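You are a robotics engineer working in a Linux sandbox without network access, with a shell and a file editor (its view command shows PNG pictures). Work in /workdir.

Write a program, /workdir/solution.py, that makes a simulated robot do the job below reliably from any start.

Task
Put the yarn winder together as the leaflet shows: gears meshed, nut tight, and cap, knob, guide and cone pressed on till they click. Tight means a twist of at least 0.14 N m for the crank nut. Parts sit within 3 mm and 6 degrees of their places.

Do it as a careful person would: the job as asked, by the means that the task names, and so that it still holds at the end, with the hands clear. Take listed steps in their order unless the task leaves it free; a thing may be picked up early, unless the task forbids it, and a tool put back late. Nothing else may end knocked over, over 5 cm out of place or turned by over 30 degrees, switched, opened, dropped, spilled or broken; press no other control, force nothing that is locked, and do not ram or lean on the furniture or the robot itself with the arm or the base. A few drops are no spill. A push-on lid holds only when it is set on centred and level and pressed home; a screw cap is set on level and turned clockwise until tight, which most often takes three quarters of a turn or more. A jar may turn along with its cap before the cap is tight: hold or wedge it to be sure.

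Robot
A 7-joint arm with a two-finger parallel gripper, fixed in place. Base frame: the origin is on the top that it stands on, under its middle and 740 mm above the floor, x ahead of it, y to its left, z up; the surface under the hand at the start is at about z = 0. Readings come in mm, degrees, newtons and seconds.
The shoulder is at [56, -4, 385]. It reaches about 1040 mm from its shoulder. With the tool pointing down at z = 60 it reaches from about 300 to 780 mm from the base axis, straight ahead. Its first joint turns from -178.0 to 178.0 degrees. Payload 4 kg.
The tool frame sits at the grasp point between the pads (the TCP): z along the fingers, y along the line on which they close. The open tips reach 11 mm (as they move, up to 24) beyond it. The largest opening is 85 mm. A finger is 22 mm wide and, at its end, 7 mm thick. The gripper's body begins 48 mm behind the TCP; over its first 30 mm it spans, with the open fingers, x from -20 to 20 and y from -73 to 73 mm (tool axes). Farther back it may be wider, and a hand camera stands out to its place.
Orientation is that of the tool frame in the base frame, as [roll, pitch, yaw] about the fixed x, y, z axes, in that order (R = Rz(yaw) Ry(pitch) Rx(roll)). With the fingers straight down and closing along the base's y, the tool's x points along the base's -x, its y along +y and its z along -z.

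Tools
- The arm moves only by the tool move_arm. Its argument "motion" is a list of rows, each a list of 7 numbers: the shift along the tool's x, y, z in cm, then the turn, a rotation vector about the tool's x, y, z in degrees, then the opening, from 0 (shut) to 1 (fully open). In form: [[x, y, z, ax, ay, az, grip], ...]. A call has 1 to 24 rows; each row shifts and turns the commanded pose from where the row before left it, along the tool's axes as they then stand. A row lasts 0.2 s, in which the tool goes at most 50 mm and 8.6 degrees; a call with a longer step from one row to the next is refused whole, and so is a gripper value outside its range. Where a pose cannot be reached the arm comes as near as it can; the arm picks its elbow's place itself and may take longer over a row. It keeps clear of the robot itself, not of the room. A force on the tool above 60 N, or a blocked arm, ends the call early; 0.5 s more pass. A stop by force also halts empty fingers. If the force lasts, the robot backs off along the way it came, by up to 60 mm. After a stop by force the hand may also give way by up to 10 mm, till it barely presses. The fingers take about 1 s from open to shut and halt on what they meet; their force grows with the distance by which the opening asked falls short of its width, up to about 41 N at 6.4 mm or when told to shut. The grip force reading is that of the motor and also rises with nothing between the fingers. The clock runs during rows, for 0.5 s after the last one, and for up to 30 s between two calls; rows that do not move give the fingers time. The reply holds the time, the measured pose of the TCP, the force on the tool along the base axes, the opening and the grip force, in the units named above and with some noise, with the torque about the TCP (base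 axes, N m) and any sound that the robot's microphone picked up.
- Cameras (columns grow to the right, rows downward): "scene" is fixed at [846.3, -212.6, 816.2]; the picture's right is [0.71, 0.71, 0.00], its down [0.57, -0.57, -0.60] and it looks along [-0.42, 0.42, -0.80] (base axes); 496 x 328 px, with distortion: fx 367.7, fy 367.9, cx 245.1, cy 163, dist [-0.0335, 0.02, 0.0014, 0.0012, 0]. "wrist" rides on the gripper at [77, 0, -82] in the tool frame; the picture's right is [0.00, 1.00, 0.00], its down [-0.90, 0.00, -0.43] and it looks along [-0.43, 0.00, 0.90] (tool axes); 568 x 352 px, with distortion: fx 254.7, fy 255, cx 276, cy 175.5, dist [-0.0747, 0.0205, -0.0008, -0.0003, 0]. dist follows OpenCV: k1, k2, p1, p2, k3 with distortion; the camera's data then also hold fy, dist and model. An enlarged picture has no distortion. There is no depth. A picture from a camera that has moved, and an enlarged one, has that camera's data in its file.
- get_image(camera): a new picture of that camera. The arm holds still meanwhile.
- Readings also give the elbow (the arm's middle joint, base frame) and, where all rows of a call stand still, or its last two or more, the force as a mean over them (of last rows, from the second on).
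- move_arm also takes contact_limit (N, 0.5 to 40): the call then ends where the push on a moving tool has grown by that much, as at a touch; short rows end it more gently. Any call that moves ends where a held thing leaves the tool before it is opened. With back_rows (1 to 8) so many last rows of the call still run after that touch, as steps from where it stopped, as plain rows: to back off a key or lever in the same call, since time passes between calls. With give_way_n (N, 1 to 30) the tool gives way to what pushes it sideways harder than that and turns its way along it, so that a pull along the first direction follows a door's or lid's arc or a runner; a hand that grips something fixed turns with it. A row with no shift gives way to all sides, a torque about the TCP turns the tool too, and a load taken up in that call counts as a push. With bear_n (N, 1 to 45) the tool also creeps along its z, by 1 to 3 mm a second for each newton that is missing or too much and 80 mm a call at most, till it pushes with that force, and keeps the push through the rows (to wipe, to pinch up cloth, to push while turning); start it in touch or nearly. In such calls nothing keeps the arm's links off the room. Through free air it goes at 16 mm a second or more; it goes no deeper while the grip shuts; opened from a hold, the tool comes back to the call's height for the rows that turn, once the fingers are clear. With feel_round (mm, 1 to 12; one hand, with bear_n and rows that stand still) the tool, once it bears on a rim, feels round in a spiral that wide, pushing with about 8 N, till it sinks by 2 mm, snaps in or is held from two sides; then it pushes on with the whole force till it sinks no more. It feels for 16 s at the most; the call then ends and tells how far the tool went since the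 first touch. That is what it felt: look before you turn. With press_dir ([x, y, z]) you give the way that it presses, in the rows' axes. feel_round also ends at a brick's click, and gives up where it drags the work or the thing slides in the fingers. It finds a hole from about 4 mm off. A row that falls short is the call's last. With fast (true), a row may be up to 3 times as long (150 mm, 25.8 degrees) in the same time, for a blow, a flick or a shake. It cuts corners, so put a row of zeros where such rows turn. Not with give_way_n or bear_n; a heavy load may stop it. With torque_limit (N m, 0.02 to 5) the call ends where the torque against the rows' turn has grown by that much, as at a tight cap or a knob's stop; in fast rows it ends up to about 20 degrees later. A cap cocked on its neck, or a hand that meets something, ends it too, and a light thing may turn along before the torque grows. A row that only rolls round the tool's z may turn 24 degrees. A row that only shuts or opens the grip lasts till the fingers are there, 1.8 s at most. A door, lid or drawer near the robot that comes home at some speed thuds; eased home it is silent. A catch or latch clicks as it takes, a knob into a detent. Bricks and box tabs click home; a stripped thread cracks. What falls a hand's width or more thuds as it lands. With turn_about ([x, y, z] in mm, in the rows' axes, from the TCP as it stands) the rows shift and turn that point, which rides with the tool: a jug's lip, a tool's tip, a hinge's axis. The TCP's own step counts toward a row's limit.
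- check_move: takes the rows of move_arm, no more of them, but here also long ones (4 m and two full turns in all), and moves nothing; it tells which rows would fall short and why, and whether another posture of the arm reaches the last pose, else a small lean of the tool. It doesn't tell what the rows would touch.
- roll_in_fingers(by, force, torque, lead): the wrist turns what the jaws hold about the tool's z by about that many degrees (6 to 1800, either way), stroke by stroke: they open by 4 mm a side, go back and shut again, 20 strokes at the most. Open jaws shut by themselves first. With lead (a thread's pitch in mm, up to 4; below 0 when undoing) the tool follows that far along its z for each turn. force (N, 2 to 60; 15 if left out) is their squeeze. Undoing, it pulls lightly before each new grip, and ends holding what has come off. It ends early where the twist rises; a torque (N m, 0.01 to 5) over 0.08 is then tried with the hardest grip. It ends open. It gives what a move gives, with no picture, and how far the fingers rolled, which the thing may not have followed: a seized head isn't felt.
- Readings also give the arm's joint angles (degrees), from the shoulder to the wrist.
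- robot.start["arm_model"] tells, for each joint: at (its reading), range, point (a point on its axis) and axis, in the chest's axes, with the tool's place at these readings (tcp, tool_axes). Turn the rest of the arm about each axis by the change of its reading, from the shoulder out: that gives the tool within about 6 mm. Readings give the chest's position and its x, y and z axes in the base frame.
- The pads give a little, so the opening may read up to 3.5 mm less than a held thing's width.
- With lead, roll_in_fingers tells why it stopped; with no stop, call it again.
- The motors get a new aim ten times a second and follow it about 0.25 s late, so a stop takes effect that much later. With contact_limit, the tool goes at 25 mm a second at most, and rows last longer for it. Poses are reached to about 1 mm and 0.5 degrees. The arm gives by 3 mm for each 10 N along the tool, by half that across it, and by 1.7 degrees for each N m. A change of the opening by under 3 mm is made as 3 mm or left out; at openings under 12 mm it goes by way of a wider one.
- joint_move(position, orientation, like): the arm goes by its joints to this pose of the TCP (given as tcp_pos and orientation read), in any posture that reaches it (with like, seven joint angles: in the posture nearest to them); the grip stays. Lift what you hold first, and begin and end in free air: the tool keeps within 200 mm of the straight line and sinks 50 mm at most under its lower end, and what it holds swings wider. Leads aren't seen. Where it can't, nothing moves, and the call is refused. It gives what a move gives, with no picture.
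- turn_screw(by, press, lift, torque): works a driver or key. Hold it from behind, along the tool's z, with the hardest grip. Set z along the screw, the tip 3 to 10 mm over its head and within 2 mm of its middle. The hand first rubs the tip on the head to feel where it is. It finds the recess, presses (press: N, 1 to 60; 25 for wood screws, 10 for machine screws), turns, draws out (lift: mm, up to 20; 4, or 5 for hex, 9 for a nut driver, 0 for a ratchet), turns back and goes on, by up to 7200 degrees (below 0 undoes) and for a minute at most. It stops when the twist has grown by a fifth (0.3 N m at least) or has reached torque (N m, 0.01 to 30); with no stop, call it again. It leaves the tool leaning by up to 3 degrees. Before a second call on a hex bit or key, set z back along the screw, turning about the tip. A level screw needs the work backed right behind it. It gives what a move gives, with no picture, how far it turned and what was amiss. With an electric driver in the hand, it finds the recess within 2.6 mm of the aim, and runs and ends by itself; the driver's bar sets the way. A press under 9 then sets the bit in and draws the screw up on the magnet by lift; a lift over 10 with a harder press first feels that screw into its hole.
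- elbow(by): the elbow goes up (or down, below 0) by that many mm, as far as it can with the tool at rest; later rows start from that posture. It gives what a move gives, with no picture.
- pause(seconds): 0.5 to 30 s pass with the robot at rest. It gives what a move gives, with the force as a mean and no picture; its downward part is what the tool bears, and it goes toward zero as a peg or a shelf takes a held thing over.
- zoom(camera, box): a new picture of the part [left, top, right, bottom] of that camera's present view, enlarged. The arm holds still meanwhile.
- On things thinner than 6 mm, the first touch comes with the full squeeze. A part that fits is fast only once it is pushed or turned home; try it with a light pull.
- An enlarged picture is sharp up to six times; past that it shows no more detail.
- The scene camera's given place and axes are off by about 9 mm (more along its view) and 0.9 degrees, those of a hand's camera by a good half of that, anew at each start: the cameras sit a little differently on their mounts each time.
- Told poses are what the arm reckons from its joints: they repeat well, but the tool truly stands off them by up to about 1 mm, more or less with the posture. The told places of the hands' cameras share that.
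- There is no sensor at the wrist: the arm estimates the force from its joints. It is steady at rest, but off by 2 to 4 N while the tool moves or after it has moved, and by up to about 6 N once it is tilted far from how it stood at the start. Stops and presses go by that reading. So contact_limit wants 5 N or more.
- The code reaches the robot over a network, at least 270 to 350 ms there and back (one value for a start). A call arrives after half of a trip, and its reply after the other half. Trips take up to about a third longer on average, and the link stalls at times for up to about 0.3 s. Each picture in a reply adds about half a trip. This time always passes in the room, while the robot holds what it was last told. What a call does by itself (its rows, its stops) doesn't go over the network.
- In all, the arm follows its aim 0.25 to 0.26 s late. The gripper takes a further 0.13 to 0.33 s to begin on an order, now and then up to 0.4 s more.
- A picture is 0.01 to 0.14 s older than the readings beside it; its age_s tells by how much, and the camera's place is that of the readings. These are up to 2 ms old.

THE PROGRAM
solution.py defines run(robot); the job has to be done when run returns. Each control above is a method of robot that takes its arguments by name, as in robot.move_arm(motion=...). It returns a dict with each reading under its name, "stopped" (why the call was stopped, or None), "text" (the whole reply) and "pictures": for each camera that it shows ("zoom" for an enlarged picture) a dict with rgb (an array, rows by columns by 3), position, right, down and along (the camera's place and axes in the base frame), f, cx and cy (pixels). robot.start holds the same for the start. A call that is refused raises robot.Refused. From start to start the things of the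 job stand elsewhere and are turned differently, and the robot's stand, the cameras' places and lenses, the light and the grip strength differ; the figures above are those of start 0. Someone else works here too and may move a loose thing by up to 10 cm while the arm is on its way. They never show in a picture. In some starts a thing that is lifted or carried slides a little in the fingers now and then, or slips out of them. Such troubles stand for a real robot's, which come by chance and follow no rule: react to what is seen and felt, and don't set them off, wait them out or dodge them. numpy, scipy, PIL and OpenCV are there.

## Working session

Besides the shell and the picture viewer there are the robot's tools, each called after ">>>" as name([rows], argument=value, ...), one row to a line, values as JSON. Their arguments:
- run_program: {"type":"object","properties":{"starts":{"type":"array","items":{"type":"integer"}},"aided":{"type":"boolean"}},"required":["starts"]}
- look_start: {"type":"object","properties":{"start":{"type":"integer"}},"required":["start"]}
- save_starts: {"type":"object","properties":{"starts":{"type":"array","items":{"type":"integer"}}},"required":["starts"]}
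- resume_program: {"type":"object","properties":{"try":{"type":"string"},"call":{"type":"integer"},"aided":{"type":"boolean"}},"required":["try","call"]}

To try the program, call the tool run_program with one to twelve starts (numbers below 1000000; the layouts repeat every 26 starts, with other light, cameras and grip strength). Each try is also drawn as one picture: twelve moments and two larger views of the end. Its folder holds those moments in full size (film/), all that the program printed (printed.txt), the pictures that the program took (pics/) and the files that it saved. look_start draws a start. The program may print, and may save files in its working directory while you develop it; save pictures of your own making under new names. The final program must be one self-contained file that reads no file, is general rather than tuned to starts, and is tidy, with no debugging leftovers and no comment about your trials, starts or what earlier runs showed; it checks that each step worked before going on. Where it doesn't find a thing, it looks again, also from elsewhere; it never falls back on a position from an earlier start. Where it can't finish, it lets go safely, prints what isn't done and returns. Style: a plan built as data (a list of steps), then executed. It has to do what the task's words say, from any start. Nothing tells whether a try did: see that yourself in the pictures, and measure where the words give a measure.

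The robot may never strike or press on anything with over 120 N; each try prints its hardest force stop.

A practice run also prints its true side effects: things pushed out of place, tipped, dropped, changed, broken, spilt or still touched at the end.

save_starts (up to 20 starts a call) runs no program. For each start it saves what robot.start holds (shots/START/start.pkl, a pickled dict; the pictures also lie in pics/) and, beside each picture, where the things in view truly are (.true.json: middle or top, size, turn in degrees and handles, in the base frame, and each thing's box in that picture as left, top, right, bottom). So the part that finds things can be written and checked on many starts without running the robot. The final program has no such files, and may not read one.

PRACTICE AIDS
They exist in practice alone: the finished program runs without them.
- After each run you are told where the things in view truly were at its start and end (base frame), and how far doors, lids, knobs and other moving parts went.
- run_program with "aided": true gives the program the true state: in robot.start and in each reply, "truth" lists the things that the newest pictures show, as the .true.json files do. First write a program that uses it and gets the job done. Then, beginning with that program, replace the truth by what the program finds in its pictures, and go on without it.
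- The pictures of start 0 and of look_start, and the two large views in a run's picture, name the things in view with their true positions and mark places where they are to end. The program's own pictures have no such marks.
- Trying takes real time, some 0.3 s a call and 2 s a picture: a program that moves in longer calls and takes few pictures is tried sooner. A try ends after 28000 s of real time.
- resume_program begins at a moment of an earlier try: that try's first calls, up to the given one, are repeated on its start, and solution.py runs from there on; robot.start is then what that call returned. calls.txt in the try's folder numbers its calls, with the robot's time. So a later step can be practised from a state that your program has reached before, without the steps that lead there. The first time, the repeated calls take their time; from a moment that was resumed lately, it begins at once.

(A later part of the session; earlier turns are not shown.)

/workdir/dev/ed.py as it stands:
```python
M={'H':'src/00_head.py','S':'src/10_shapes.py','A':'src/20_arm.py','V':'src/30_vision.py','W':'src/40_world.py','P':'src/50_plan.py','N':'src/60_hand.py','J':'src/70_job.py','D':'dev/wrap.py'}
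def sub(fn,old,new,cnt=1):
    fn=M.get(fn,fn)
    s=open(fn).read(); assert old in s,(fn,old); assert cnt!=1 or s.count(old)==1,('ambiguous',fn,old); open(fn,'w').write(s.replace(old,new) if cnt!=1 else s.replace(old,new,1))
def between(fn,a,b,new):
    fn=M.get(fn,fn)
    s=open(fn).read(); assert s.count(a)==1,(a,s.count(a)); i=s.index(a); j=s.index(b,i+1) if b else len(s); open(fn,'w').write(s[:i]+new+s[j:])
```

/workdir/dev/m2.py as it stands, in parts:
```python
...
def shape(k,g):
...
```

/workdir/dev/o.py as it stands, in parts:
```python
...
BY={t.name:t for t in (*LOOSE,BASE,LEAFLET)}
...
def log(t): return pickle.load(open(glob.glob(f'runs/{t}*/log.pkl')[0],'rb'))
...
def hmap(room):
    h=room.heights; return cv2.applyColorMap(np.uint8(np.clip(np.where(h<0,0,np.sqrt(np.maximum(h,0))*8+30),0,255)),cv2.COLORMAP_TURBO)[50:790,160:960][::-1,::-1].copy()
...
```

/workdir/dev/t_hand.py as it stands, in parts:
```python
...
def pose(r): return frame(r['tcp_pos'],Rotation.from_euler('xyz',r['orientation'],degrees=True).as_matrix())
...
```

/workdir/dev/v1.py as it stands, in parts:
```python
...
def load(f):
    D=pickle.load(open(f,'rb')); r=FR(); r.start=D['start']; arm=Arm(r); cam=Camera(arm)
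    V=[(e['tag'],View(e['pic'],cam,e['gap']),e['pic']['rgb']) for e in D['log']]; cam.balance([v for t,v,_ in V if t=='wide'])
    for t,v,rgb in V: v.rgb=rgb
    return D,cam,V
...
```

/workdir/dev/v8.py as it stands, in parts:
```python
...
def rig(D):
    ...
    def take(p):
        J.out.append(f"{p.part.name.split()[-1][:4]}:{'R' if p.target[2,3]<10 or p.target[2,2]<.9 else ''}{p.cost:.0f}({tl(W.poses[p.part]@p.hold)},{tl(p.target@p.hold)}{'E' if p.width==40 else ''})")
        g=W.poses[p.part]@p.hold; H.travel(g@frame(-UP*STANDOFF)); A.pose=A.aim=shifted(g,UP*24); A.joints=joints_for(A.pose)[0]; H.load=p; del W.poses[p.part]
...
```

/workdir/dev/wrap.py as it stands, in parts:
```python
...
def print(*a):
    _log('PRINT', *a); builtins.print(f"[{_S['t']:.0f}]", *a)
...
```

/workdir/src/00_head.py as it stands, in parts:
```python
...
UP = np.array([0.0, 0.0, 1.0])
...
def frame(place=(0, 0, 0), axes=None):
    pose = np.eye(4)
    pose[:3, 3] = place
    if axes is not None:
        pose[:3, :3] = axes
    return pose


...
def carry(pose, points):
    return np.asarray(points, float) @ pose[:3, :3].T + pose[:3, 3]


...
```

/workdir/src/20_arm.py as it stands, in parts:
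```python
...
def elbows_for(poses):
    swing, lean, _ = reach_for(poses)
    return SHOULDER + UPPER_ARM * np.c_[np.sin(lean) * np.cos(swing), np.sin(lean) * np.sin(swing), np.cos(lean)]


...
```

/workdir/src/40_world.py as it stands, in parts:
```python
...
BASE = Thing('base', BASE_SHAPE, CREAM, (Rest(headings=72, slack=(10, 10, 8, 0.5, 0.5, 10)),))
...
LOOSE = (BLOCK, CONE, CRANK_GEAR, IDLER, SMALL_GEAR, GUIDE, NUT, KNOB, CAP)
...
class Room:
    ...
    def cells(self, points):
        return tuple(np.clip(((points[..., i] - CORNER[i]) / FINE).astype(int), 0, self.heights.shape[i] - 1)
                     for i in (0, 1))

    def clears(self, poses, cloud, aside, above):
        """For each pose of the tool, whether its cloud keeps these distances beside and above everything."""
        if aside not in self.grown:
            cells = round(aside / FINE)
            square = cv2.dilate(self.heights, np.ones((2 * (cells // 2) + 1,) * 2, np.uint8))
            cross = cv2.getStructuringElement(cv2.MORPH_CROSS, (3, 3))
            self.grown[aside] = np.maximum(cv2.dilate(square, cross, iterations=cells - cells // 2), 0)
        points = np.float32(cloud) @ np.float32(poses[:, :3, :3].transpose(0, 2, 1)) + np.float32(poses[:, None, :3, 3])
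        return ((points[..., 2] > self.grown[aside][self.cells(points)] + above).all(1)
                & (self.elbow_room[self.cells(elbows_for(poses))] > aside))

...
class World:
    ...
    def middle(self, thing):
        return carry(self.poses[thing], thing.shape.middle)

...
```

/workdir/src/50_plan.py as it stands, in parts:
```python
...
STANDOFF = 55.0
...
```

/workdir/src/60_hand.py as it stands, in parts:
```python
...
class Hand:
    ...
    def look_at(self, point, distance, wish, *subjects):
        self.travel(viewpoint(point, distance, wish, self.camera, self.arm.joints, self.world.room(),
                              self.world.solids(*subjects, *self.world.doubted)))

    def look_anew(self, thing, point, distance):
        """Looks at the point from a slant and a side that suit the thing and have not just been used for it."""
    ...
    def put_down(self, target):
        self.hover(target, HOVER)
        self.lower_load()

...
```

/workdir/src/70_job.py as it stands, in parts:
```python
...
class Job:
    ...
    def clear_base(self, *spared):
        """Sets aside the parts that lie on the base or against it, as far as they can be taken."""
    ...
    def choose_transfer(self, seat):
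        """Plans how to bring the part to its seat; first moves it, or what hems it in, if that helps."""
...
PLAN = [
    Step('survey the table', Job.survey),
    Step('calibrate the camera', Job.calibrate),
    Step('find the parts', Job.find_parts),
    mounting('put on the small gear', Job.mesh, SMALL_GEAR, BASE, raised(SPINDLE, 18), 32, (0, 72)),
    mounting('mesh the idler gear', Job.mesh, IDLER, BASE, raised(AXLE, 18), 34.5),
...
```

```bash
cd /workdir; cat src/70_job.py
```

```text
# ------------------------------------------------------------------------------------------ job

SPINS = np.arange(0, 360, 15)
NUT_PITCH, SNUG_TWIST, TIGHT_TWIST = 1.0, 0.2, 0.28
HARDEST_PUSH = 36
ATTEMPTS = 6
EASY = 80


@dataclass(frozen=True, eq=False)
class Seat:
    """Where a part ends on its host, and how far above that it meets its post.

    `slants` bounds the hand's slant from the part's axis; `wishes` prices the part's SPINS.
    """
    part: Thing
    host: Thing
    place: np.ndarray
    entry: float
    slants: tuple = (0, 0)
    wishes: np.ndarray = field(default_factory=lambda: np.zeros(len(SPINS)))


class Job:
    """The steps of the job. Each checks its result and raises a Setback if that is amiss."""

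    def __init__(self, robot):
        self.hand = Hand(robot)
        self.arm, self.camera, self.world = self.hand.arm, self.hand.camera, self.hand.world
        self.setbacks = 0

    @property
    def variation(self):
        """An angle by which to look from elsewhere after a setback."""
        return (0, 20, -20)[self.setbacks % 3]

    def survey(self):
        """Looks over the whole table from high up and finds the base."""
        arm, world = self.arm, self.world
        foot = SHOULDER * (1, 1, 0)
        out = (arm.pose[:3, 3] - foot) * (1, 1, 0)
        high = shifted(arm.aim, UP * max(0, 400 - arm.aim[2, 3]))
        arm.opening = 0.0
        arm.go(high, shifted(high, -unit(out) * max(0, length(out) - 430)))
        spin, side = math.copysign(160, arm.joints[6]), math.copysign(1, out[1])
        views = []
        for bearing in side * (np.array([50, 0, -50]) + self.variation):
            lookout = frame(foot + turn(0, 0, bearing) @ (370, 0, 500), turn(0, 0, bearing + spin) @ DOWN)
            self.hand.swing(joints_for(lookout)[0])
            views.append(self.camera.wide())
        world.views += views
        self.camera.balance(views)
        find = max((world.recognise(view, BASE, point) for view in views for point in world.sightings(view, BASE)[:2]),
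                   key=lambda find: find.score, default=Find())
        if find.score < 0.22:
            raise Setback('the base is nowhere to be seen')
        world.map_out(find.pose)

    def calibrate(self):
        """Measures the base from three sides, and with that how the camera truly sits on the hand."""
        world, camera, sides = self.world, self.camera, []
        for spin in np.array([110, 0, -110]) * math.copysign(1, self.arm.joints[6]) + self.variation:
            def wish(backs, joints):
                return np.abs(joints[:, 6] - spin) + 60 * np.abs(backs[:, 2] - 0.85)

            self.hand.look_at(world.middle(BASE), 270, wish, BASE)
            world.views.append(camera.wide())
            find = world.recognise(world.views[-1], BASE, world.middle(BASE))
            if find.score > BASE.sure / 2:
                views = [camera.close(carry(find.pose, (x, 0, 25)), 60) for x in (-95, -10, 75)]
                find = fit(BASE, find.pose, views, (10, 10, 10, 1, 1, 3), reaches=(3, 2, 1, 0.6, 0.6))
                if find.score > BASE.sure:
                    sides.append((views, find.pose))
        if len(sides) < 3:
            raise Setback('the base could not be measured from all sides')
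        for _ in range(3):
            base, misfit = camera.calibrate([(views[1], pose) for views, pose in sides], LANDMARKS)
            sides = [(views, fit(BASE, base, views, (1.5, 1.5, 1.5, 0.2, 0.2, 0.3), reaches=(2, 1, 0.6, 0.6)).pose)
                     for views, _ in sides]
        if misfit > 1:
            camera.error = frame()
            raise Setback('the views of the base disagree')
        world.map_out(base)

    def find_parts(self):
        self.world.glance()
        if GUIDE in self.world.doubted:
            with contextlib.suppress(Setback):
                self.hand.seek(BLOCK)
        for thing in LOOSE:
            if thing.grip:
                self.hand.seek(thing)

    def clear_base(self, *spared):
        """Sets aside the parts that lie on the base or against it, as far as they can be taken."""
        world = self.world
        for part in LOOSE:
            if part.grip and part in world.poses and part not in (*world.fixed, *spared):
                feet = carry(inverse(world.poses[BASE]) @ world.poses[part], part.shape.cloud) * (1, 1, 0)
                if PLATE.distance(feet).min() < 8:
                    self.hand.set_aside(part)

    def home(self, seat):
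        return self.world.poses[seat.host] @ seat.place

    def seating(self, seat, pose, room):
        """The best transfer of the part from the pose to its seat, or None."""
        targets = np.array([spun(self.home(seat), spin) for spin in SPINS])
        holds = picks(seat.part, pose, side_holds(seat.part, seat.slants), room, self.arm.joints, 300)
        return transfer(seat.part, pose, holds, targets, seat.wishes, room)

    def detour(self, seat, pose, room):
        """The transfer that lays the part where it is easiest to take on to its seat, and what that would then cost."""
        best, least = None, math.inf
        for plan in itertools.islice(layings(seat.part, pose, room, self.arm.joints), 12):
            onward = self.seating(seat, plan.target, room)
            if best is None or onward and onward.cost < least:
                best, least = plan, onward.cost if onward else math.inf
            if least < EASY:
                break
        return best, least

    def choose_transfer(self, seat):
        """Plans how to bring the part to its seat; first moves it, or what hems it in, if that helps."""
        hand, world, part = self.hand, self.world, seat.part
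        for attempt in range(4):
            hand.inspect(part)
            pose, room = world.poses[part], world.room(part)
            plan = self.seating(seat, pose, room)
            if plan and (attempt or plan.cost < EASY):
                return plan
            detour, onward = self.detour(seat, pose, room)
            if plan and plan.cost < onward + 25:
                return plan
            if detour:
                hand.lay(detour)
            elif attempt and (neighbour := world.nearest_part(part, 60 + 40 * self.setbacks)):
                hand.set_aside(neighbour)
        raise Setback(f'there is no way to take the {part.name}')

    def height(self, seat):
        """How far the load is above its seat."""
        return self.hand.load_pose[2, 3] - self.home(seat)[2, 3]

    def thread(self, seat, target):
        """Lowers the load on to its post, feeling for the hole if need be. Gives the force read in free air."""
        hand, arm = self.hand, self.arm
        for search in (4, 8):
            hand.hover(target, seat.entry + 7)
            idle = arm.force
            arm.feel(shifted(target, -UP * 1.5) @ hand.load.hold, 8)
            hand.check_way(False)
            if self.height(seat) > seat.entry - 4:
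                arm.creep([], 10, idle, feel_round=search)
                hand.check_way(False)
            if self.height(seat) < seat.entry - 4:
                return idle
            hand.lift(HOVER)
        raise Setback(f'the {seat.part.name} does not go on to its post')

    def height_seen(self, seat):
        """How far above its seat the camera shows the part on its post; infinite if it is not there."""
        world, home = self.world, self.home(seat)
        pose = spun(home, heading(home[:3, :3].T @ world.poses[seat.part][:3, 0]))
        view = world.portrait(seat.part, carry(pose, seat.part.shape.middle))
        find = max((fit(seat.part, shifted(pose, UP * rise), [view], (0.5, 0.5, 4, 0.5, 0.5, 4), world.solids(seat.part))
                    for rise in np.arange(0, seat.entry, 6)), key=lambda find: find.support)
        return find.pose[2, 3] - home[2, 3] if find.score > seat.part.sure / 2 else math.inf

    def release(self, seat, idle):
        """Lets go of the part, and checks by feel and by sight that it is down on its seat."""
        felt = self.height(seat)
        self.hand.let_go(idle)
        seen = self.height_seen(seat)
        if seen > 5 or min(seen, felt) > 2:
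            self.world.lose(seat.part, self.world.poses[seat.part])
            raise Setback(f'the {seat.part.name} is not down on its seat')

    def mesh(self, seat, idle):
        """Turns a gear to and fro under a light push until its teeth drop between those of its neighbour."""
        hand, arm = self.hand, self.arm
        for angle in (8, -16, 20, -24, 28, -32):
            if self.height(seat) < 1.5:
                break
            gear = arm.aim @ inverse(hand.load.hold)
            arm.creep([pose @ hand.load.hold for pose in line(gear, spun(gear, angle), swing=2)], 6, idle)
            hand.check_way(False)
            arm.feel(shifted(arm.aim, -UP * (self.height(seat) + 1.5)), 8)
        if self.height(seat) > 6:
            hand.lift(seat.entry)
            raise Setback(f'the {seat.part.name} does not mesh')
        self.release(seat, idle)

    def press(self, seat, idle):
        """Presses harder and harder until the part clicks, and lets go."""
        for _ in range(20):
            push = (self.arm.force - idle)[2]
            if self.arm.clicks or push > HARDEST_PUSH or self.height(seat) < -8:
                break
            self.arm.bear(push + 12, idle)
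        if not self.arm.clicks:
            self.hand.lift(seat.entry + HOVER)
            raise Setback(f'the {seat.part.name} does not click')
        self.hand.let_go(idle)

    def mount(self, seat, fasten):
        hand, world = self.hand, self.world
        self.clear_base(seat.part)
        if seat.host is not BASE:
            hand.look_anew(seat.host, world.middle(seat.host), NEAR)
            world.resettle(seat.host)
        plan = self.choose_transfer(seat)
        hand.take(plan)
        self.arm.clicks = 0
        fasten(self, seat, self.thread(seat, plan.target))
        world.fixed.add(seat.part)

    def tighten(self):
        """Runs the nut down until it is snug, nips it tight, and checks by sight that it is down."""
        hand, arm, world = self.hand, self.arm, self.world
        width = NUT.grip.width
        poses = np.array([frame(UP * (6 + fingertip(width)), turn(0, 0, spin) @ DOWN) for spin in SPINS])
        room = world.room(NUT)
        costs = sum(crowding(world.poses[NUT] @ poses @ spun(frame(), back), width + PLAY, room) for back in (45, 90, 135))
        costs = costs + 0.2 * np.abs(joints_for(world.poses[NUT] @ poses)[:, 6] - 90)
        holds = picks(NUT, world.poses[NUT], Holds(width, poses, costs), room, arm.joints, 1)
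        if not len(holds.poses):
            raise Setback('the nut cannot be reached from above')
        hand.approach(NUT, width, holds.poses[0])
        for _ in range(6):
            is_tight = arm.screw(900, SNUG_TWIST, NUT_PITCH)
            if 'stopped' in arm.text:
                break
        if is_tight:
            arm.screw(30, TIGHT_TWIST, NUT_PITCH)
        arm.jaws(width + PLAY)
        hand.withdraw()
        seen = self.height_seen(NUT_HOME)
        if seen < math.inf:
            world.poses[NUT] = shifted(self.home(NUT_HOME), UP * max(seen, 0))
        if not is_tight or seen > 3:
            raise Setback('the nut is not tight')

    def stand_clear(self):
        """Leaves what may still be in the fingers, and draws the hand well back from the winder."""
        for leave in (self.hand.park_load, self.hand.lower_load):
            with contextlib.suppress(Setback):
                if self.hand.load:
                    leave()
        with contextlib.suppress(Setback):
            if BASE in self.world.poses:
                self.hand.look_anew(BASE, self.world.middle(BASE), 380)

    def attempt(self, step):
        """Does the step, again and again if it meets setbacks. Tells whether it is done."""
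        self.setbacks = 0
        while self.setbacks < ATTEMPTS:
            try:
                if self.hand.load:
                    self.hand.park_load()
                step.action(self, *step.arguments)
                return True
            except Setback as setback:
                print(f'{step.title}: {setback}')
                self.world.snags.append(self.hand.goal)
                self.setbacks += 1
        return False


@dataclass(frozen=True)
class Step:
    title: str
    action: callable
    arguments: tuple = ()


def mounting(title, fasten, *seat):
    return Step(title, Job.mount, (Seat(*seat), fasten))


def raised(pose, height):
    return pose @ frame(UP * height)


NUT_HOME = Seat(NUT, BASE, raised(CRANK, 42.3), 13.7)

PLAN = [
    Step('survey the table', Job.survey),
    Step('calibrate the camera', Job.calibrate),
    Step('find the parts', Job.find_parts),
    mounting('put on the small gear', Job.mesh, SMALL_GEAR, BASE, raised(SPINDLE, 18), 32, (0, 72)),
    mounting('mesh the idler gear', Job.mesh, IDLER, BASE, raised(AXLE, 18), 34.5),
    mounting('mesh the crank gear', Job.mesh, CRANK_GEAR, BASE, raised(CRANK, 18), 38, (0, 0), 0.2 * np.abs(wrapped(SPINS + 45))),
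    mounting('put on the nut', Job.release, NUT, BASE, raised(CRANK, 48.7), 7.3, (0, 45)),
    Step('tighten the nut', Job.tighten),
    mounting('press on the cap', Job.press, CAP, BASE, raised(AXLE, 43.2), 9.3, (0, 45)),
    mounting('press on the knob', Job.press, KNOB, CRANK_GEAR, CRANK_PIN, 16, (0, 72)),
    mounting('press in the guide', Job.press, GUIDE, BASE, raised(SOCKET, 16.7), 19.3, (54, 80), np.where(SPINS % 180, 0, SPINS / 9 - 50)),
    mounting('press on the cone', Job.press, CONE, BASE, raised(SPINDLE, 58), 14, (0, 90)),
]


def run(robot):
    job = Job(robot)
    for done, step in enumerate(PLAN):
        if not job.attempt(step):
            print('Not done:', ', '.join(step.title for step in PLAN[done:]))
            break
    job.stand_clear()
```

```bash
cd /workdir; cat dev/o.py; echo ------; cat dev/v6.py; echo ------; cat dev/v8.py; echo -----; cat dev/wrap.py; echo ----; cat dev/build.sh; ps aux | grep dev/v8 | head
```

```text
# offline access to a run's log
import sys,pickle,glob,time; sys.path.insert(0,'dev')
exec(''.join(open(f).read() for f in sorted(glob.glob('src/*.py'))))
from fit0 import grid as mont
np.set_printoptions(precision=2,suppress=True,linewidth=200)
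BY={t.name:t for t in (*LOOSE,BASE,LEAFLET)}
class FR:
    class Refused(Exception): pass
def log(t): return pickle.load(open(glob.glob(f'runs/{t}*/log.pkl')[0],'rb'))
def job_at(D,title,nth=0):
    r=FR(); r.start=D['start']; J=Job(r); C=[c for c in D['ckpt'] if title in c['title']][nth]; w=J.world
    if C['readings']: J.arm.note(C['readings'])
    J.camera.error,J.camera.grey=C['error'],C['grey']; w.poses={BY[n]:p for n,p in C['poses'].items()}; w.unknown=C['unknown'].astype(np.float32)
    for k in ('doubted','fallen','fixed'): setattr(w,k,{BY[n] for n in C[k]})
    return J
def calls(D): return [c for c in D['calls'] if not isinstance(c[2],str)]
def view(D,J,n):
    C=calls(D); n0=D['ckpt'][0]['call']; gap=[c[2]['finger_gap'] for c in C[:n-n0] if 'finger_gap' in c[2]]
    p=C[n-1-n0][2]['pictures']['zoom']; v=View(p,J.camera,gap[-1] if gap else 0); v.rgb=p['rgb']; return v
def overlay(v,items,sc=1):
    im=cv2.resize(v.rgb,None,fx=sc,fy=sc,interpolation=cv2.INTER_CUBIC)[:,:,::-1].copy()
    for th,pose in items:
        if pose is None: continue
        P,_,O=th.shape.edges(carry(inverse(pose),v.eye[:3,3])) if th.shape.forms else (th.shape.solids[0].surface(20),0,np.ones((999,3)))
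        for u,o in zip(v.project(carry(pose,P)),O): cv2.circle(im,tuple(np.round(((u+.5)*sc-.5)*8).astype(int).clip(-99999,99999).tolist()),9,(0,255,0) if o.any() else (255,0,255),-1,cv2.LINE_AA,3)
    return im
def hmap(room):
    h=room.heights; return cv2.applyColorMap(np.uint8(np.clip(np.where(h<0,0,np.sqrt(np.maximum(h,0))*8+30),0,255)),cv2.COLORMAP_TURBO)[50:790,160:960][::-1,::-1].copy()
def fits(D,lo=0,hi=1e9,name='',cols=5,out='out/a.png',size=300):
    J=job_at(D,'',-1); ims=[]
    for n,nm,pose,score,err in D['fits']:
        if lo<=n<=hi and name in nm:
            J.camera.error=err; im=overlay(view(D,J,n),[(BY[nm],pose)]); im=cv2.resize(im[:,im.shape[1]//2-im.shape[0]//2:][:,:im.shape[0]],(size,size),interpolation=cv2.INTER_AREA)
            cv2.putText(im,f'{n} {nm.split()[-1]} {score:.2f}',(4,size-8),0,.55,(0,255,255),2); ims.append(im)
    mont(ims,cols,out); print(len(ims))
------
# offline planner check with the real Job logic, real routes and stubbed robot; optional random falls
import sys; sys.path.insert(0,'dev')
from v4 import *
import v1
exec(open('src/60_hand.py').read()+open('src/70_job.py').read(),v1.__dict__); from v1 import *
def rig(f):
    D,cam,W=world(f); r=FR(); r.start=D['start']; J=Job(r); J.world=J.hand.world=W; H=J.hand; A=J.arm
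    A.joints=np.array([30,30,0,90,0,60,0.]); A.pose=A.aim=poses_at(A.joints)[0]; J.stat=dict(t=0,n=0,rows=0,top=0,cpu=0); J.out=[]
    def swing(pose,joints): J.stat['t']+=1.5+np.abs(joints-A.joints).max()/19; J.stat['n']+=1; A.pose=A.aim=pose; A.joints=joints; return False
    def go(*poses):
        J.stat['rows']=max(J.stat['rows'],length((poses[-1]-A.pose)[:3,3])); A.pose=A.aim=poses[-1]; A.joints=joints_for(A.pose)[0]; return False
    A.swing,A.go=swing,go; A.text=''; A.gap=99
    old=H.travel
    def travel(*a):
        t=time.time()
        try: old(*a)
        finally: J.stat['cpu']=max(J.stat['cpu'],time.time()-t)
    H.travel=travel
    H.inspect=lambda t:H.look_anew(t,W.middle(t),NEAR)
    def take(p):
        J.out.append(f"{p.part.name.split()[-1][:4]}:{'R' if p.target[2,3]<10 or p.target[2,2]<.9 else ''}{p.cost:.0f}({tl(W.poses[p.part]@p.hold)},{tl(p.target@p.hold)}{'E' if p.width==40 else ''})")
        g=W.poses[p.part]@p.hold; H.travel(g@frame(-UP*STANDOFF)); A.pose=A.aim=shifted(g,UP*24); A.joints=joints_for(A.pose)[0]; H.load=p; del W.poses[p.part]
    def put(t,h=22):
        H.travel(shifted(t,UP*h)@H.load.hold); W.poses[H.load.part]=t; A.pose=A.aim=t@H.load.hold@frame(-UP*STANDOFF); A.joints=joints_for(A.pose)[0]; H.load=None
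    H.take=take; H.put_down=put
    return J
def mount(J,seat):
    J.clear_base(seat.part); T=J.choose_transfer(seat); J.hand.take(T); J.hand.put_down(T.target,seat.entry+HOVER)
def one(f):
    J=rig(f); W=J.world; t0=time.time()
    for st in PLAN:
        if st.action is not Job.mount: continue
        seat=st.arguments[0]; th=seat.part
        if th in W.poses:
            try: mount(J,seat)
            except Setback as e: J.out.append(f'FAIL[{e}]'); W.poses[th]=J.home(seat); J.hand.load=None
        else: W.poses[th]=J.home(seat)
        W.fixed.add(th)
    s=J.stat
    return f"{f[14:16]} {' '.join(o for o in J.out if not o.endswith('(0,0)'))} | t{s['t']:.0f} n{s['n']} rows{s['rows']:.0f} cpu{s['cpu']:.1f} {time.time()-t0:.0f}s"
if __name__=='__main__':
    from multiprocessing import Pool
    fs=[f for f in FILES if len(sys.argv)<2 or f[14:16] in sys.argv[1:]]
    with Pool(2) as p:
        for s in p.imap(one,fs): print(s,flush=True)
------
# synthetic layouts, offline: v8.py FROM TO  | v8.py seed,seed,
exec(open('dev/o.py').read())
import os
def tl(p): return round(angle_between(p[:3,2],-UP))
if not os.path.exists('out/worlds.pkl'):
    WS={}
    for f in sorted(glob.glob('runs/02[234]_*/log.pkl')):
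        D=pickle.load(open(f,'rb')); C=[c for c in D['ckpt'] if 'small gear' in c['title']]
        if C and len(C[0]['poses'])==11: WS[int(f.split('start')[1].split('/')[0])%26]=dict(start=D['start'],ckpt=C[:1])
    pickle.dump(WS,open('out/worlds.pkl','wb'))
WS=pickle.load(open('out/worlds.pkl','rb')); KEYS=sorted(WS)
REL={t:[inverse(w['ckpt'][0]['poses']['base'])@w['ckpt'][0]['poses'][t.name] for w in WS.values()] for t in LOOSE}
def rig(D):
    J=job_at(D,''); W=J.world; H=J.hand; A=J.arm; A.aim=A.pose; J.stat=dict(t=0,n=0,cpu=0); J.out=[]
    def swing(pose,joints): J.stat['t']+=1.5+np.abs(joints-A.joints).max()/19; J.stat['n']+=1; A.pose=A.aim=pose; A.joints=joints; return False
    def go(*poses): A.pose=A.aim=poses[-1]; A.joints=joints_for(A.pose)[0]; return False
    A.swing,A.go=swing,go; A.text=''; A.gap=99
    H.inspect=lambda t:H.look_anew(t,W.middle(t),NEAR)
    def take(p):
        J.out.append(f"{p.part.name.split()[-1][:4]}:{'R' if p.target[2,3]<10 or p.target[2,2]<.9 else ''}{p.cost:.0f}({tl(W.poses[p.part]@p.hold)},{tl(p.target@p.hold)}{'E' if p.width==40 else ''})")
        g=W.poses[p.part]@p.hold; H.travel(g@frame(-UP*STANDOFF)); A.pose=A.aim=shifted(g,UP*24); A.joints=joints_for(A.pose)[0]; H.load=p; del W.poses[p.part]
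    def put(t,h=24):
        H.travel(shifted(t,UP*h)@H.load.hold); W.poses[H.load.part]=t; A.pose=A.aim=t@H.load.hold@frame(-UP*STANDOFF); A.joints=joints_for(A.pose)[0]; H.load=None
    H.take=take; H.put_down=put
    return J
def scatter(seed):
    rng=np.random.default_rng(seed); J=rig(WS[KEYS[seed%len(KEYS)]]); W=J.world; B=W.poses[BASE]
    L=carry(inverse(B),W.ground); inside=(L[...,0]>-330)&(L[...,0]<480)&(L[...,1]>-330)&(L[...,1]<215)
    W.unknown[inside&(W.unknown<140)]=BARE
    keep=[BLOCK,GUIDE]+([CONE] if rng.uniform()<.25 else [])
    for t in LOOSE:
        if t not in keep: del W.poses[t]
    for t in LOOSE:
        if t in keep: continue
        room=W.room()
        for _ in range(999):
            r=REL[t][rng.integers(len(REL[t]))]; m=carry(r,t.shape.middle)*(1,1,0)
            p=B@frame(m+rng.normal(0,35,3)*(1,1,0),turn(0,0,rng.uniform(0,360)))@shifted(r,-m); pts=carry(p,t.shape.cloud)[::5]
            if length((p[:3,3]-SHOULDER)[:2])<900 and length((p[:3,3]-SHOULDER)[:2])>230 and (cv2.dilate(room.heights,np.ones((9,9),np.uint8))[room.cells(pts)]<0).all(): break
        W.poses[t]=p
    return J
def mount(J,seat):
    J.clear_base(seat.part); T=J.choose_transfer(seat); J.hand.take(T); J.hand.put_down(T.target,seat.entry+15)
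def one(seed):
    J=scatter(seed); W=J.world; t0=time.time()
    for st in PLAN:
        if st.action is not Job.mount: continue
        seat=st.arguments[0]; th=seat.part
        for k in range(3):
            J.setbacks=k
            try: mount(J,seat); break
            except Setback as e:
                J.out.append(f'FAIL{k}[{e}]'); W.snags.append(J.hand.goal)
                if J.hand.load: W.poses[J.hand.load.part]=J.hand.load.source; J.hand.load=None
                if k==2 and len(sys.argv)==2: cv2.imwrite('out/a.png',hmap(W.room())); print(W.middle(th),J.arm.joints); return ' '.join(J.out)
        else: W.poses[th]=J.home(seat)
        W.fixed.add(th)
    return f"{seed} {' '.join(o for o in J.out if not o.endswith('(0,0)'))} | t{J.stat['t']:.0f} {time.time()-t0:.0f}s"
if __name__=='__main__':
    from multiprocessing import Pool
    with Pool(2) as p:
        for s in p.imap(one,range(int(sys.argv[1]),int(sys.argv[2])) if len(sys.argv)>2 else eval(sys.argv[1])): print(s,flush=True)
-----


# ---- dev wrapper: logging only
import pickle, time, traceback
np.set_printoptions(suppress=True, linewidth=200, precision=1)
_S = dict(t=0.0, n=0, truth={}, calls=[], fits=[], cpu=time.process_time())
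_KNOWN = ('time_s', 'tcp_pos', 'orientation', 'force:', 'torque', 'finger_gap', 'grip_force', 'joint angles', 'elbow', 'joints allow', 'chest', 'mean')
import builtins
_LINES = []
def _log(*a):
    _LINES.append(' '.join([f"[{_S['t']:6.1f} #{_S['n']}]", *map(str, a)]))
def print(*a):
    _log('PRINT', *a); builtins.print(f"[{_S['t']:.0f}]", *a)
def _wrap(cls, name, before=None, after=None):
    old = getattr(cls, name)
    def new(self, *a, **k):
        if before: before(self, *a, **k)
        r = old(self, *a, **k)
        if after: after(self, r, *a, **k)
        return r
    setattr(cls, name, new)
def _call(self, r, control, **k):
    _S['n'] += 1
    _S['t'] = r.get('time_s', _S['t'])
    for t in r.get('truth', None) or []: _S['truth'][t['name']] = t
    _S['calls'].append((control, k, {a: b for a, b in r.items()}))
    if control != 'zoom':
        extra = [l[:110] for l in r['text'].split('\n') if not l.startswith(_KNOWN)]
        opts = {a: b for a, b in k.items() if a not in ('motion', 'position', 'orientation', 'like', 'press_dir')}
        _log('   ', control[:5], len(k.get('motion', [])), opts or '', self.pose[:3, 3], f'tilt {angle_between(self.pose[:3, 2], -UP):.0f}', 'F', self.force, 'g', self.gap,
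             self.joints.round().astype(int) if control[0] == 'j' else '', extra or '')
_wrap(Arm, 'call', after=_call)
_old_call = Arm.call
def _call2(self, control, **k):
    try: return _old_call(self, control, **k)
    except Setback as e:
        _S['calls'].append((control, k, str(e))); _log('REFUSED', e); raise
Arm.call = _call2
def _desc(thing, find):
    if find.pose is None: return 'none'
    m = carry(find.pose, thing.shape.middle); t = _S['truth'].get(thing.name)
    return f"s={find.score:.2f} sup={find.support:.0f} at {m} tilt {angle_between(find.pose[:3, 2], UP):.1f} " + (f"err {m - t['centre']} ttilt {t['tilt']}" if t else '')
def _rec(self, r, view, thing, point):
    _log('recognise', thing.name, np.array(point), _desc(thing, r)); _S['fits'].append((view.n, thing.name, r.pose, r.score, view.camera.error))
_wrap(World, 'recognise', after=_rec)
def _mea(self, r, thing, pose, slack):
    d = carry(r.pose, thing.shape.middle) - carry(pose, thing.shape.middle)
    _log('measure', thing.name, _desc(thing, r), 'moved', d.round(2).tolist(), turn_of(r.pose[:3, :3] @ pose[:3, :3].T))
    _S['fits'].append((_S['n'], thing.name, r.pose, r.score, self.camera.error))
_wrap(World, 'measure', after=_mea)
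_wrap(Camera, 'take', after=lambda s, v, c: setattr(v, 'n', _S['n']))
_wrap(Camera, 'calibrate', after=lambda s, r, m, k: _log('calib', s.error[:3, 3], turn_of(s.error[:3, :3]).round(2).tolist(), 'base', r[0][:3, 3], round(heading(r[0][:3, 0]), 2), round(r[1], 2)))
_wrap(Hand, 'take', before=lambda s, p: _log('TAKE', p.part.name, f'cost {p.cost:.0f} width {p.width} tilts {angle_between((s.world.poses[p.part] @ p.hold)[:3, 2], -UP):.0f} {angle_between((p.target @ p.hold)[:3, 2], -UP):.0f} to', p.target[:3, 3], 'hold', p.hold[:3, 3]))
_wrap(Hand, 'inspect', before=lambda s, t: _log('inspect', t.name))
_wrap(Hand, 'look_anew', before=lambda s, t, p, d: _log('look for', t.name, p, d))
_wrap(Hand, 'let_go', before=lambda s, i: _log('let go at', s.load_pose[:3, 3], 'in base', carry(inverse(s.world.poses[BASE]), s.load_pose[:3, 3])))
_wrap(Job, 'height_seen', after=lambda s, r, seat: _log('SEEN', seat.part.name, round(r, 1), _S['truth'].get(seat.part.name, {}).get('centre')))
_wrap(Job, 'thread', after=lambda s, r, seat, t: _log('threaded', round(s.height(seat), 1), 'off', (s.hand.load_pose - t)[:2, 3]))
_wrap(Job, 'attempt', before=lambda s, st: _log('=====', st.title, f"cpu {time.process_time() - _S['cpu']:.0f}"))
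_BY = {t.name: t for t in (*LOOSE, BASE, LEAFLET)}
_S['ckpt'] = []
def _ckpt(job, step):
    w = job.world; nm = lambda c: [t.name for t in c]
    _S['ckpt'].append(dict(title=step.title, call=_S['n'], poses={t.name: p.copy() for t, p in w.poses.items()}, unknown=w.unknown.astype(np.float16), doubted=nm(w.doubted), fallen=nm(w.fallen), fixed=nm(w.fixed),
        last={t.name: p for t, p in w.last_known.items()}, error=job.camera.error, grey=job.camera.grey, opening=job.arm.opening, aim=job.arm.aim,
        cam={k: getattr(job.camera, k) for k in ('place', 'lens', 'distortion', 'size')}, readings={k: v for k, v in _S.get('last', {}).items() if k != 'pictures'}))
_wrap(Job, 'attempt', before=_ckpt)
_LIMIT = 1400
def _guard(self, control, **k):
    if _S['t'] - _S.setdefault('t_step', 0) > 330 or _S['t'] > _LIMIT: raise RuntimeError('dev time limit')
_wrap(Arm, 'call', before=_guard)
_wrap(Job, 'attempt', before=lambda s, st: _S.update(t_step=_S['t'] or _S['start'].get('time_s', 0)))
def _keep(self, r): _S['last'] = r
_wrap(Arm, 'note', before=_keep)
def _restore(robot, C):
    global PLAN
    def cam_init(self, arm):
        self.arm = arm; self.error = C['error']; self.grey = C['grey']; self.__dict__.update(C['cam'])
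    Camera.__init__ = cam_init
    old_arm = Arm.__init__
    def arm_init(self, robot):
        self.robot = robot; self.clicks = 0; self.note(C['readings']); self.opening = C['opening']; self.aim = C.get('aim', self.pose)
    Arm.__init__ = arm_init
    def job_init(job, r, robot):
        w = job.world; w.poses = {_BY[n]: p for n, p in C['poses'].items()}; w.unknown = C['unknown'].astype(np.float32)
        for k in ('doubted', 'fallen', 'fixed'): setattr(w, k, {_BY[n] for n in C[k]})
        w.last_known = {_BY[n]: p for n, p in C['last'].items()}
    _wrap(Job, '__init__', after=job_init)
    PLAN = PLAN[[s.title for s in PLAN].index(C['title']):]
    _S['n'] = C['call']
_RESUME = None
_STOP = None
_run = run
def run(robot):
    _S['start'] = dict(robot.start)
    global PLAN
    if _RESUME:
        import base64, zlib
        _restore(robot, pickle.loads(zlib.decompress(base64.b64decode(_RESUME))))
    if _STOP: PLAN = PLAN[:[_STOP in s.title for s in PLAN].index(True) + 1]
    try: _run(robot)
    except Exception: print(traceback.format_exc())
    _log('END', f"cpu {time.process_time() - _S['cpu']:.0f}")
    builtins.print('END', round(_S['t']))
    open('log.txt', 'w').write('\n'.join(_LINES) + '\n')
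    pickle.dump(_S, open('log.pkl', 'wb'))
----
#!/bin/sh
# build.sh [final]
cd /workdir; cat src/*.py > solution.py
[ "$1" = final ] || cat dev/wrap.py >> solution.py
python3 -m py_compile solution.py && python3 -c "import solution" && wc -l solution.py
agent     8006  0.0  0.0   4320  2660 ?        S    08:10   0:00 grep dev/v8
```

```bash
cd /workdir; grep -c . out/v8.txt; grep FAIL2 out/v8.txt | cut -c1-260; cat > dev/v9.py <<'E'
# early steps offline with / without the elbow check
exec(open('dev/v8.py').read().split("def scatter")[0])
if not os.path.exists('out/early.pkl'):
    ES={}
    for f in sorted(glob.glob('runs/02[234]_*/log.pkl')+glob.glob('runs/030_*/log.pkl')):
        D=pickle.load(open(f,'rb')); C=D['ckpt']
        if any('small gear' in c['title'] for c in C): ES[int(f.split('start')[1].split('/')[0])]=dict(start=D['start'],ckpt=[[c for c in C if k in c['title']][0] for k in ('calibrate','find the','small gear')])
    pickle.dump(ES,open('out/early.pkl','wb'))
ES=pickle.load(open('out/early.pkl','rb'))
def one(s):
    global ELBOW_RADIUS
    out=[]
    for R in (-999,80):
        ELBOW_RADIUS=R; D=ES[s]; J=rig(dict(start=D['start'],ckpt=D['ckpt'][:1])); W=J.world; res=[]
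        for spin in np.array([110,0,-110])*math.copysign(1,J.arm.joints[6]):
            try: J.hand.look_at(W.middle(BASE),270,lambda b,j:np.abs(j[:,6]-spin)+60*np.abs(b[:,2]-.85),BASE); res.append(J.arm.joints)
            except Setback as e: res.append(np.full(7,np.nan))
        J=rig(dict(start=D['start'],ckpt=D['ckpt'][1:2])); W=J.world
        for n,p in D['ckpt'][2]['poses'].items():
            if BY[n] in LOOSE:
                try: J.hand.look_anew(BY[n],carry(p,BY[n].shape.middle),340); res.append(J.arm.joints)
                except Setback as e: res.append(np.full(7,np.nan))
        out.append(np.array(res))
    return f"{s} {s%26} fails {np.isnan(out[0][:,0]).sum()} {np.isnan(out[1][:,0]).sum()} diff {np.abs(out[0]-out[1]).max(1).round()}"
if __name__=='__main__':
    from multiprocessing import Pool
    with Pool(2) as p:
        for s in p.imap(one,sorted(ES,key=lambda s:s%26)): print(s,flush=True)
E
pkill -f dev/v8.py; OMP_NUM_THREADS=1 timeout 560 python3 dev/v9.py
```

```text
160
148 nut:30(36,36) FAIL0[there is no way to take the crank knob] FAIL1[there is no way to take the crank knob] cone:R114(21,17) FAIL2[there is no way to take the crank knob] guid:-14(54,54) cone:33(44,49) | t249 37s
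183 FAIL0[there is no way to take the crank knob] FAIL1[there is no way to take the crank knob] FAIL2[there is no way to take the crank knob] guid:2(54,54) cone:81(33,79) | t270 19s
229 gear:9(18,18) cap:48(18,18) FAIL0[there is no clear way for the hand] FAIL1[there is no clear way for the hand] FAIL2[there is no clear way for the hand] knob:R59(27,63) guid:23(54,54) cone:33(36,50) | t159 9s
239 FAIL0[there is no way to take the crank knob] FAIL1[there is no way to take the crank knob] FAIL2[there is no way to take the crank knob] guid:31(54,54) cone:52(34,68) | t227 13s
246 cap:47(36,36) FAIL0[there is no way to take the crank knob] FAIL1[there is no way to take the crank knob] cone:R132(19,17) guid:R146(54,36) FAIL2[there is no way to take the crank knob] guid:27(36,54) cone:R122(17,17) cone:47(44,70) | t306 19s
0 0 fails 0 0 diff [0. 0. 0. 0. 0. 0. 0. 0. 0. 0. 0. 0.]
78 0 fails 0 0 diff [0. 0. 0. 0. 0. 0. 0. 0. 0. 0. 0. 0.]
104 0 fails 0 0 diff [0. 0. 0. 0. 0. 0. 0. 0. 0. 0. 0. 0.]
1 1 fails 0 0 diff [0. 0. 0. 0. 0. 0. 0. 0. 0. 0. 0. 0.]
2 2 fails 0 0 diff [0. 0. 0. 0. 0. 0. 0. 0. 0. 0. 0. 0.]
80 2 fails 0 0 diff [0. 0. 0. 0. 0. 0. 0. 0. 0. 0. 0. 0.]
3 3 fails 0 0 diff [0. 0. 0. 0. 0. 0. 0. 0. 0. 0. 0. 0.]
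107 3 fails 0 0 diff [0. 0. 0. 0. 0. 0. 0. 0. 0. 0. 0. 0.]
4 4 fails 0 0 diff [0. 0. 0. 0. 0. 0. 0. 0. 0. 0. 0. 0.]
82 4 fails 0 0 diff [0. 0. 0. 0. 0. 0. 0. 0. 0. 0. 0. 0.]
5 5 fails 0 0 diff [0. 0. 0. 0. 0. 0. 0. 0. 0. 0. 0. 0.]
6 6 fails 0 0 diff [0. 0. 0. 0. 0. 0. 0. 0. 0. 0. 0. 0.]
136 6 fails 0 0 diff [0. 0. 0. 0. 0. 0. 0. 0. 0. 0. 0. 0.]
7 7 fails 0 0 diff [0. 0. 0. 0. 0. 0. 0. 0. 0. 0. 0. 0.]
85 7 fails 0 0 diff [0. 0. 0. 0. 0. 0. 0. 0. 0. 0. 0. 0.]
8 8 fails 0 0 diff [0. 0. 0. 0. 0. 0. 0. 0. 0. 0. 0. 0.]
112 8 fails 0 0 diff [0. 0. 0. 0. 0. 0. 0. 0. 0. 0. 0. 0.]
9 9 fails 0 0 diff [0. 0. 0. 0. 0. 0. 0. 0. 0. 0. 0. 0.]
10 10 fails 0 0 diff [0. 0. 0. 0. 0. 0. 0. 0. 0. 0. 0. 0.]
88 10 fails 0 0 diff [0. 0. 0. 0. 0. 0. 0. 0. 0. 0. 0. 0.]
11 11 fails 0 0 diff [0. 0. 0. 0. 0. 0. 0. 0. 0. 0. 0. 0.]
12 12 fails 0 0 diff [ 0.  0.  0.  0.  0.  0.  0.  0.  0.  0. 21.  0.]
13 13 fails 0 0 diff [0. 0. 0. 0. 0. 0. 0. 0. 0. 0. 0. 0.]
91 13 fails 0 0 diff [0. 0. 0. 0. 0. 0. 0. 0. 0. 0. 0. 0.]
14 14 fails 0 0 diff [0. 0. 0. 0. 0. 0. 0. 0. 0. 0. 0. 0.]
92 14 fails 0 0 diff [0. 0. 0. 0. 0. 0. 0. 0. 0. 0. 0. 0.]
15 15 fails 0 0 diff [0. 0. 0. 0. 0. 0. 0. 0. 0. 0. 0. 0.]
16 16 fails 0 0 diff [0. 0. 0. 0. 0. 0. 0. 0. 0. 0. 0. 0.]
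17 17 fails 0 0 diff [0. 0. 0. 0. 0. 0. 0. 0. 0. 0. 0. 0.]
18 18 fails 0 0 diff [0. 0. 0. 0. 0. 0. 0. 0. 0. 0. 0. 0.]
19 19 fails 0 0 diff [0. 0. 0. 0. 0. 0. 0. 0. 0. 0. 0. 0.]
20 20 fails 0 0 diff [0. 0. 0. 0. 0. 0. 0. 0. 0. 0. 0. 0.]
21 21 fails 0 0 diff [0. 0. 0. 0. 0. 0. 0. 0. 0. 0. 0. 0.]
125 21 fails 0 0 diff [0. 0. 0. 0. 0. 0. 0. 0. 0. 0. 0. 0.]
99 21 fails 0 0 diff [0. 0. 0. 0. 0. 0. 0. 0. 0. 0. 0. 0.]
22 22 fails 0 0 diff [0. 0. 0. 0. 0. 0. 0. 0. 0. 0. 0. 0.]
23 23 fails 0 0 diff [0. 0. 0. 0. 0. 0. 0. 0. 0. 0. 0. 0.]
101 23 fails 0 0 diff [0. 0. 0. 0. 0. 0. 0. 0. 0. 0. 0. 0.]
24 24 fails 0 0 diff [0. 0. 0. 0. 0. 0. 0. 0. 0. 0. 0. 0.]
25 25 fails 0 0 diff [0. 0. 0. 0. 0. 0. 0. 0. 0. 0. 0. 0.]
129 25 fails 0 0 diff [0. 0. 0. 0. 0. 0. 0. 0. 0. 0. 0. 0.]
```

```bash
cd /workdir; python3 - <<'E'
import sys; sys.path.insert(0,'dev')
from ed import *
sub(W,"self.elbow_room[self.cells(elbows_for(poses))] > aside","self.elbow_room[self.cells(elbows_for(poses))] > above")
E
cat > /tmp/t1.py <<'E'
exec(open('dev/v8.py').read().split("def scatter")[0])
def mount(J,seat):
    J.clear_base(seat.part); T=J.choose_transfer(seat); J.hand.take(T); J.hand.put_down(T.target,seat.entry+15)
D=log('030_start85')
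for R in (-999,80):
    ELBOW_RADIUS=R
    C=[c for c in D['ckpt'] if 'knob' in c['title']]
    J=rig(dict(start=D['start'],ckpt=C[:1])); W=J.world
    E=[]
    old=J.arm.swing
    def sw(p,j): E.append(elbows_for(p[None])[0]); return old(p,j)
    J.arm.swing=sw
    for st in PLAN[9:]:
        mount(J,st.arguments[0]); W.fixed.add(st.arguments[0].part); print('  at seat', elbows_for((J.arm.pose@frame(UP*STANDOFF))[None]))
    print(R,J.out,np.array(E).round()[np.argsort(np.array(E)[:,1])[:3]])
room=W.room(); im=hmap(room); m=(room.elbow_room<0)[50:790,160:960][::-1,::-1]; im[m]=im[m]//2; cv2.imwrite('out/a.png',im)
E
OMP_NUM_THREADS=1 python3 /tmp/t1.py; grep -n "leant" runs/030_start85/log.txt | cut -c1-260
```

```text
  at seat [[ 161.79 -406.99  416.17]]
  at seat [[373.79 252.37 506.6 ]]
  at seat [[ 392.23 -181.12  568.67]]
-999 ['knob:84(18,72)', 'guid:64(54,54)', 'cone:R125(17,1)', 'cone:47(44,60)'] [[ 160. -400.  467.]
 [ 233. -351.  541.]
 [ 252. -348.  523.]]
  at seat [[ 186.69 -394.62  457.  ]]
  at seat [[373.79 252.37 506.6 ]]
  at seat [[ 392.23 -181.12  568.67]]
80 ['knob:R99(0,0)', 'knob:66(27,63)', 'guid:64(54,54)', 'cone:R125(17,1)', 'cone:47(44,60)'] [[ 183. -382.  513.]
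 [ 252. -348.  523.]
 [ 249. -343.  538.]]
275:[ 636.3 #240]     move_ 4  [345.7 -43.2  65.7] tilt 73 F [-4.2 -1.6 13.8] g 16.7  ['the upper arm leant on something, up to 10 N', 'heard: snap']
277:[ 638.0 #241]     move_ 4  [345.4 -43.1  65.7] tilt 73 F [ 0.1 -2.1  9.1] g 16.7  ['the upper arm leant on something, up to 19 N']
278:[ 640.1 #242]     move_ 1  [345.2 -42.2  65.7] tilt 73 F [ 0.2 -2.  -0.6] g 26.4  ['the upper arm leant on something, up to 19 N']
279:[ 642.5 #243]     move_ 7  [330.9 -43.7  66.2] tilt 72 F [-1.6 -0.3  0.1] g 26.4  ['the upper arm leant on something, up to 58 N', 'hardest press of base, trunk or arm so far: 53 N', 'stops so far: 1', 'stopped in row 4: the arm was blocked (upper arm on sTraceback (most recent call last):
  File "<stdin>", line 3, in <module>
NameError: name 'W' is not defined
```

View /workdir/out/a.png

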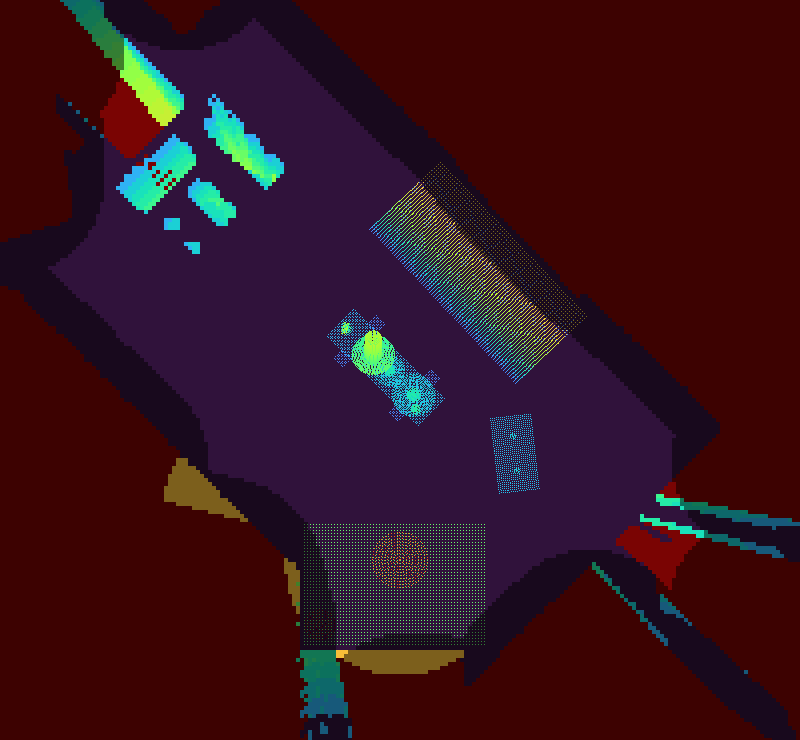

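```bash
cd /workdir; cat dev/ed.py; ls runs/030_start85 runs/030_start85/film | head -40; sed -n 270,284p runs/030_start85/log.txt | cut -c1-330; python3 - <<'E'
import pickle
D=pickle.load(open('runs/030_start85/log.pkl','rb'))
C=[c for c in D['calls'] if not isinstance(c[2],str)]
print(C[242][2]['text'])
E
```

```text
M={'H':'src/00_head.py','S':'src/10_shapes.py','A':'src/20_arm.py','V':'src/30_vision.py','W':'src/40_world.py','P':'src/50_plan.py','N':'src/60_hand.py','J':'src/70_job.py','D':'dev/wrap.py'}
def sub(fn,old,new,cnt=1):
    fn=M.get(fn,fn)
    s=open(fn).read(); assert old in s,(fn,old); assert cnt!=1 or s.count(old)==1,('ambiguous',fn,old); open(fn,'w').write(s.replace(old,new) if cnt!=1 else s.replace(old,new,1))
def between(fn,a,b,new):
    fn=M.get(fn,fn)
    s=open(fn).read(); assert s.count(a)==1,(a,s.count(a)); i=s.index(a); j=s.index(b,i+1) if b else len(s); open(fn,'w').write(s[:i]+new+s[j:])
runs/030_start85:
calls.txt
film
film.png
log.pkl
log.txt
pics
printed.txt
solution.py

runs/030_start85/film:
00_0s.png
01_28s.png
02_61s.png
03_100s.png
04_128s.png
05_161s.png
06_203s.png
07_253s.png
08_316s.png
09_583s.png
10_725s.png
11_870s.png
[ 628.4 #236]     move_ 2  [344.8 -44.8  88.6] tilt 72 F [-0.8 -0.9 -2.1] g 16.7  
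[ 631.3 #237]     move_ 10 {'contact_limit': 8} [345.6 -44.1  66.9] tilt 72 F [-1.1  0.2  4.7] g 16.7  
[ 631.3 #237] threaded 0.8 off [0.9 0.5]
[ 632.9 #238]     move_ 4  [345.5 -43.8  66.6] tilt 73 F [-2.  -1.9  9.4] g 16.7  
[ 634.6 #239]     move_ 4  [345.5 -43.5  66.4] tilt 73 F [-2.6 -2.3 11.3] g 16.7  
[ 636.3 #240]     move_ 4  [345.7 -43.2  65.7] tilt 73 F [-4.2 -1.6 13.8] g 16.7  ['the upper arm leant on something, up to 10 N', 'heard: snap']
[ 636.3 #240] let go at [363.1 -30.   28.1] in base [ 88.8 -17.7  28.1]
[ 638.0 #241]     move_ 4  [345.4 -43.1  65.7] tilt 73 F [ 0.1 -2.1  9.1] g 16.7  ['the upper arm leant on something, up to 19 N']
[ 640.1 #242]     move_ 1  [345.2 -42.2  65.7] tilt 73 F [ 0.2 -2.  -0.6] g 26.4  ['the upper arm leant on something, up to 19 N']
[ 642.5 #243]     move_ 7  [330.9 -43.7  66.2] tilt 72 F [-1.6 -0.3  0.1] g 26.4  ['the upper arm leant on something, up to 58 N', 'hardest press of base, trunk or arm so far: 53 N', 'stops so far: 1', 'stopped in row 4: the arm was blocked (upper arm on something outside); the commanded pose is now the measured']
[ 642.5 #243] ===== press in the guide cpu 33
[ 642.5 #243] inspect yarn guide
[ 642.5 #243] look for yarn guide [ 221.7 -236.4   69.4] 230.0
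[ 644.1 #244]     move_ 3  [330.2 -43.2 106.1] tilt 72 F [ 0.9 -0.6 -1.5] g 26.4  ['hardest press of base, trunk or arm so far: 53 N', 'stops so far: 1']
[ 647.4 #245]     joint 0  [238.2 -67.8 154.2] tilt 49 F [ 1.1 -1.9 -0.8] g 26.4 [ -66   47    4  132  -38   52 -103] ['hardest press of base, trunk or arm so far: 53 N', 'stops so far: 1']
time_s: 642.5
tcp_pos: [330.9, -43.7, 66.2]
orientation: [-176.4, -72.2, 37.0]
force: [-1.6, -0.3, 0.1]
torque: [0.09, 0.08, -0.13]
finger_gap: 26.4
grip_force: 0.1
joint angles: [-72.5, 85.5, 6.3, 129.5, -77.7, 67.1, -143.7]
elbow: [180.8, -402.0, 416.8]
joints allow a turn about the tool's z of: [30.0, -360.0]
the upper arm leant on something, up to 58 N
chest position: [-0.0, -0.0, 384.9]
chest axes: [[1.0, 0.0, 0.0], [0.0, 1.0, 0.0], [0.0, 0.0, 1.0]]
hardest press of base, trunk or arm so far: 53 N
stops so far: 1
stopped in row 4: the arm was blocked (upper arm on something outside); the commanded pose is now the measured one
```

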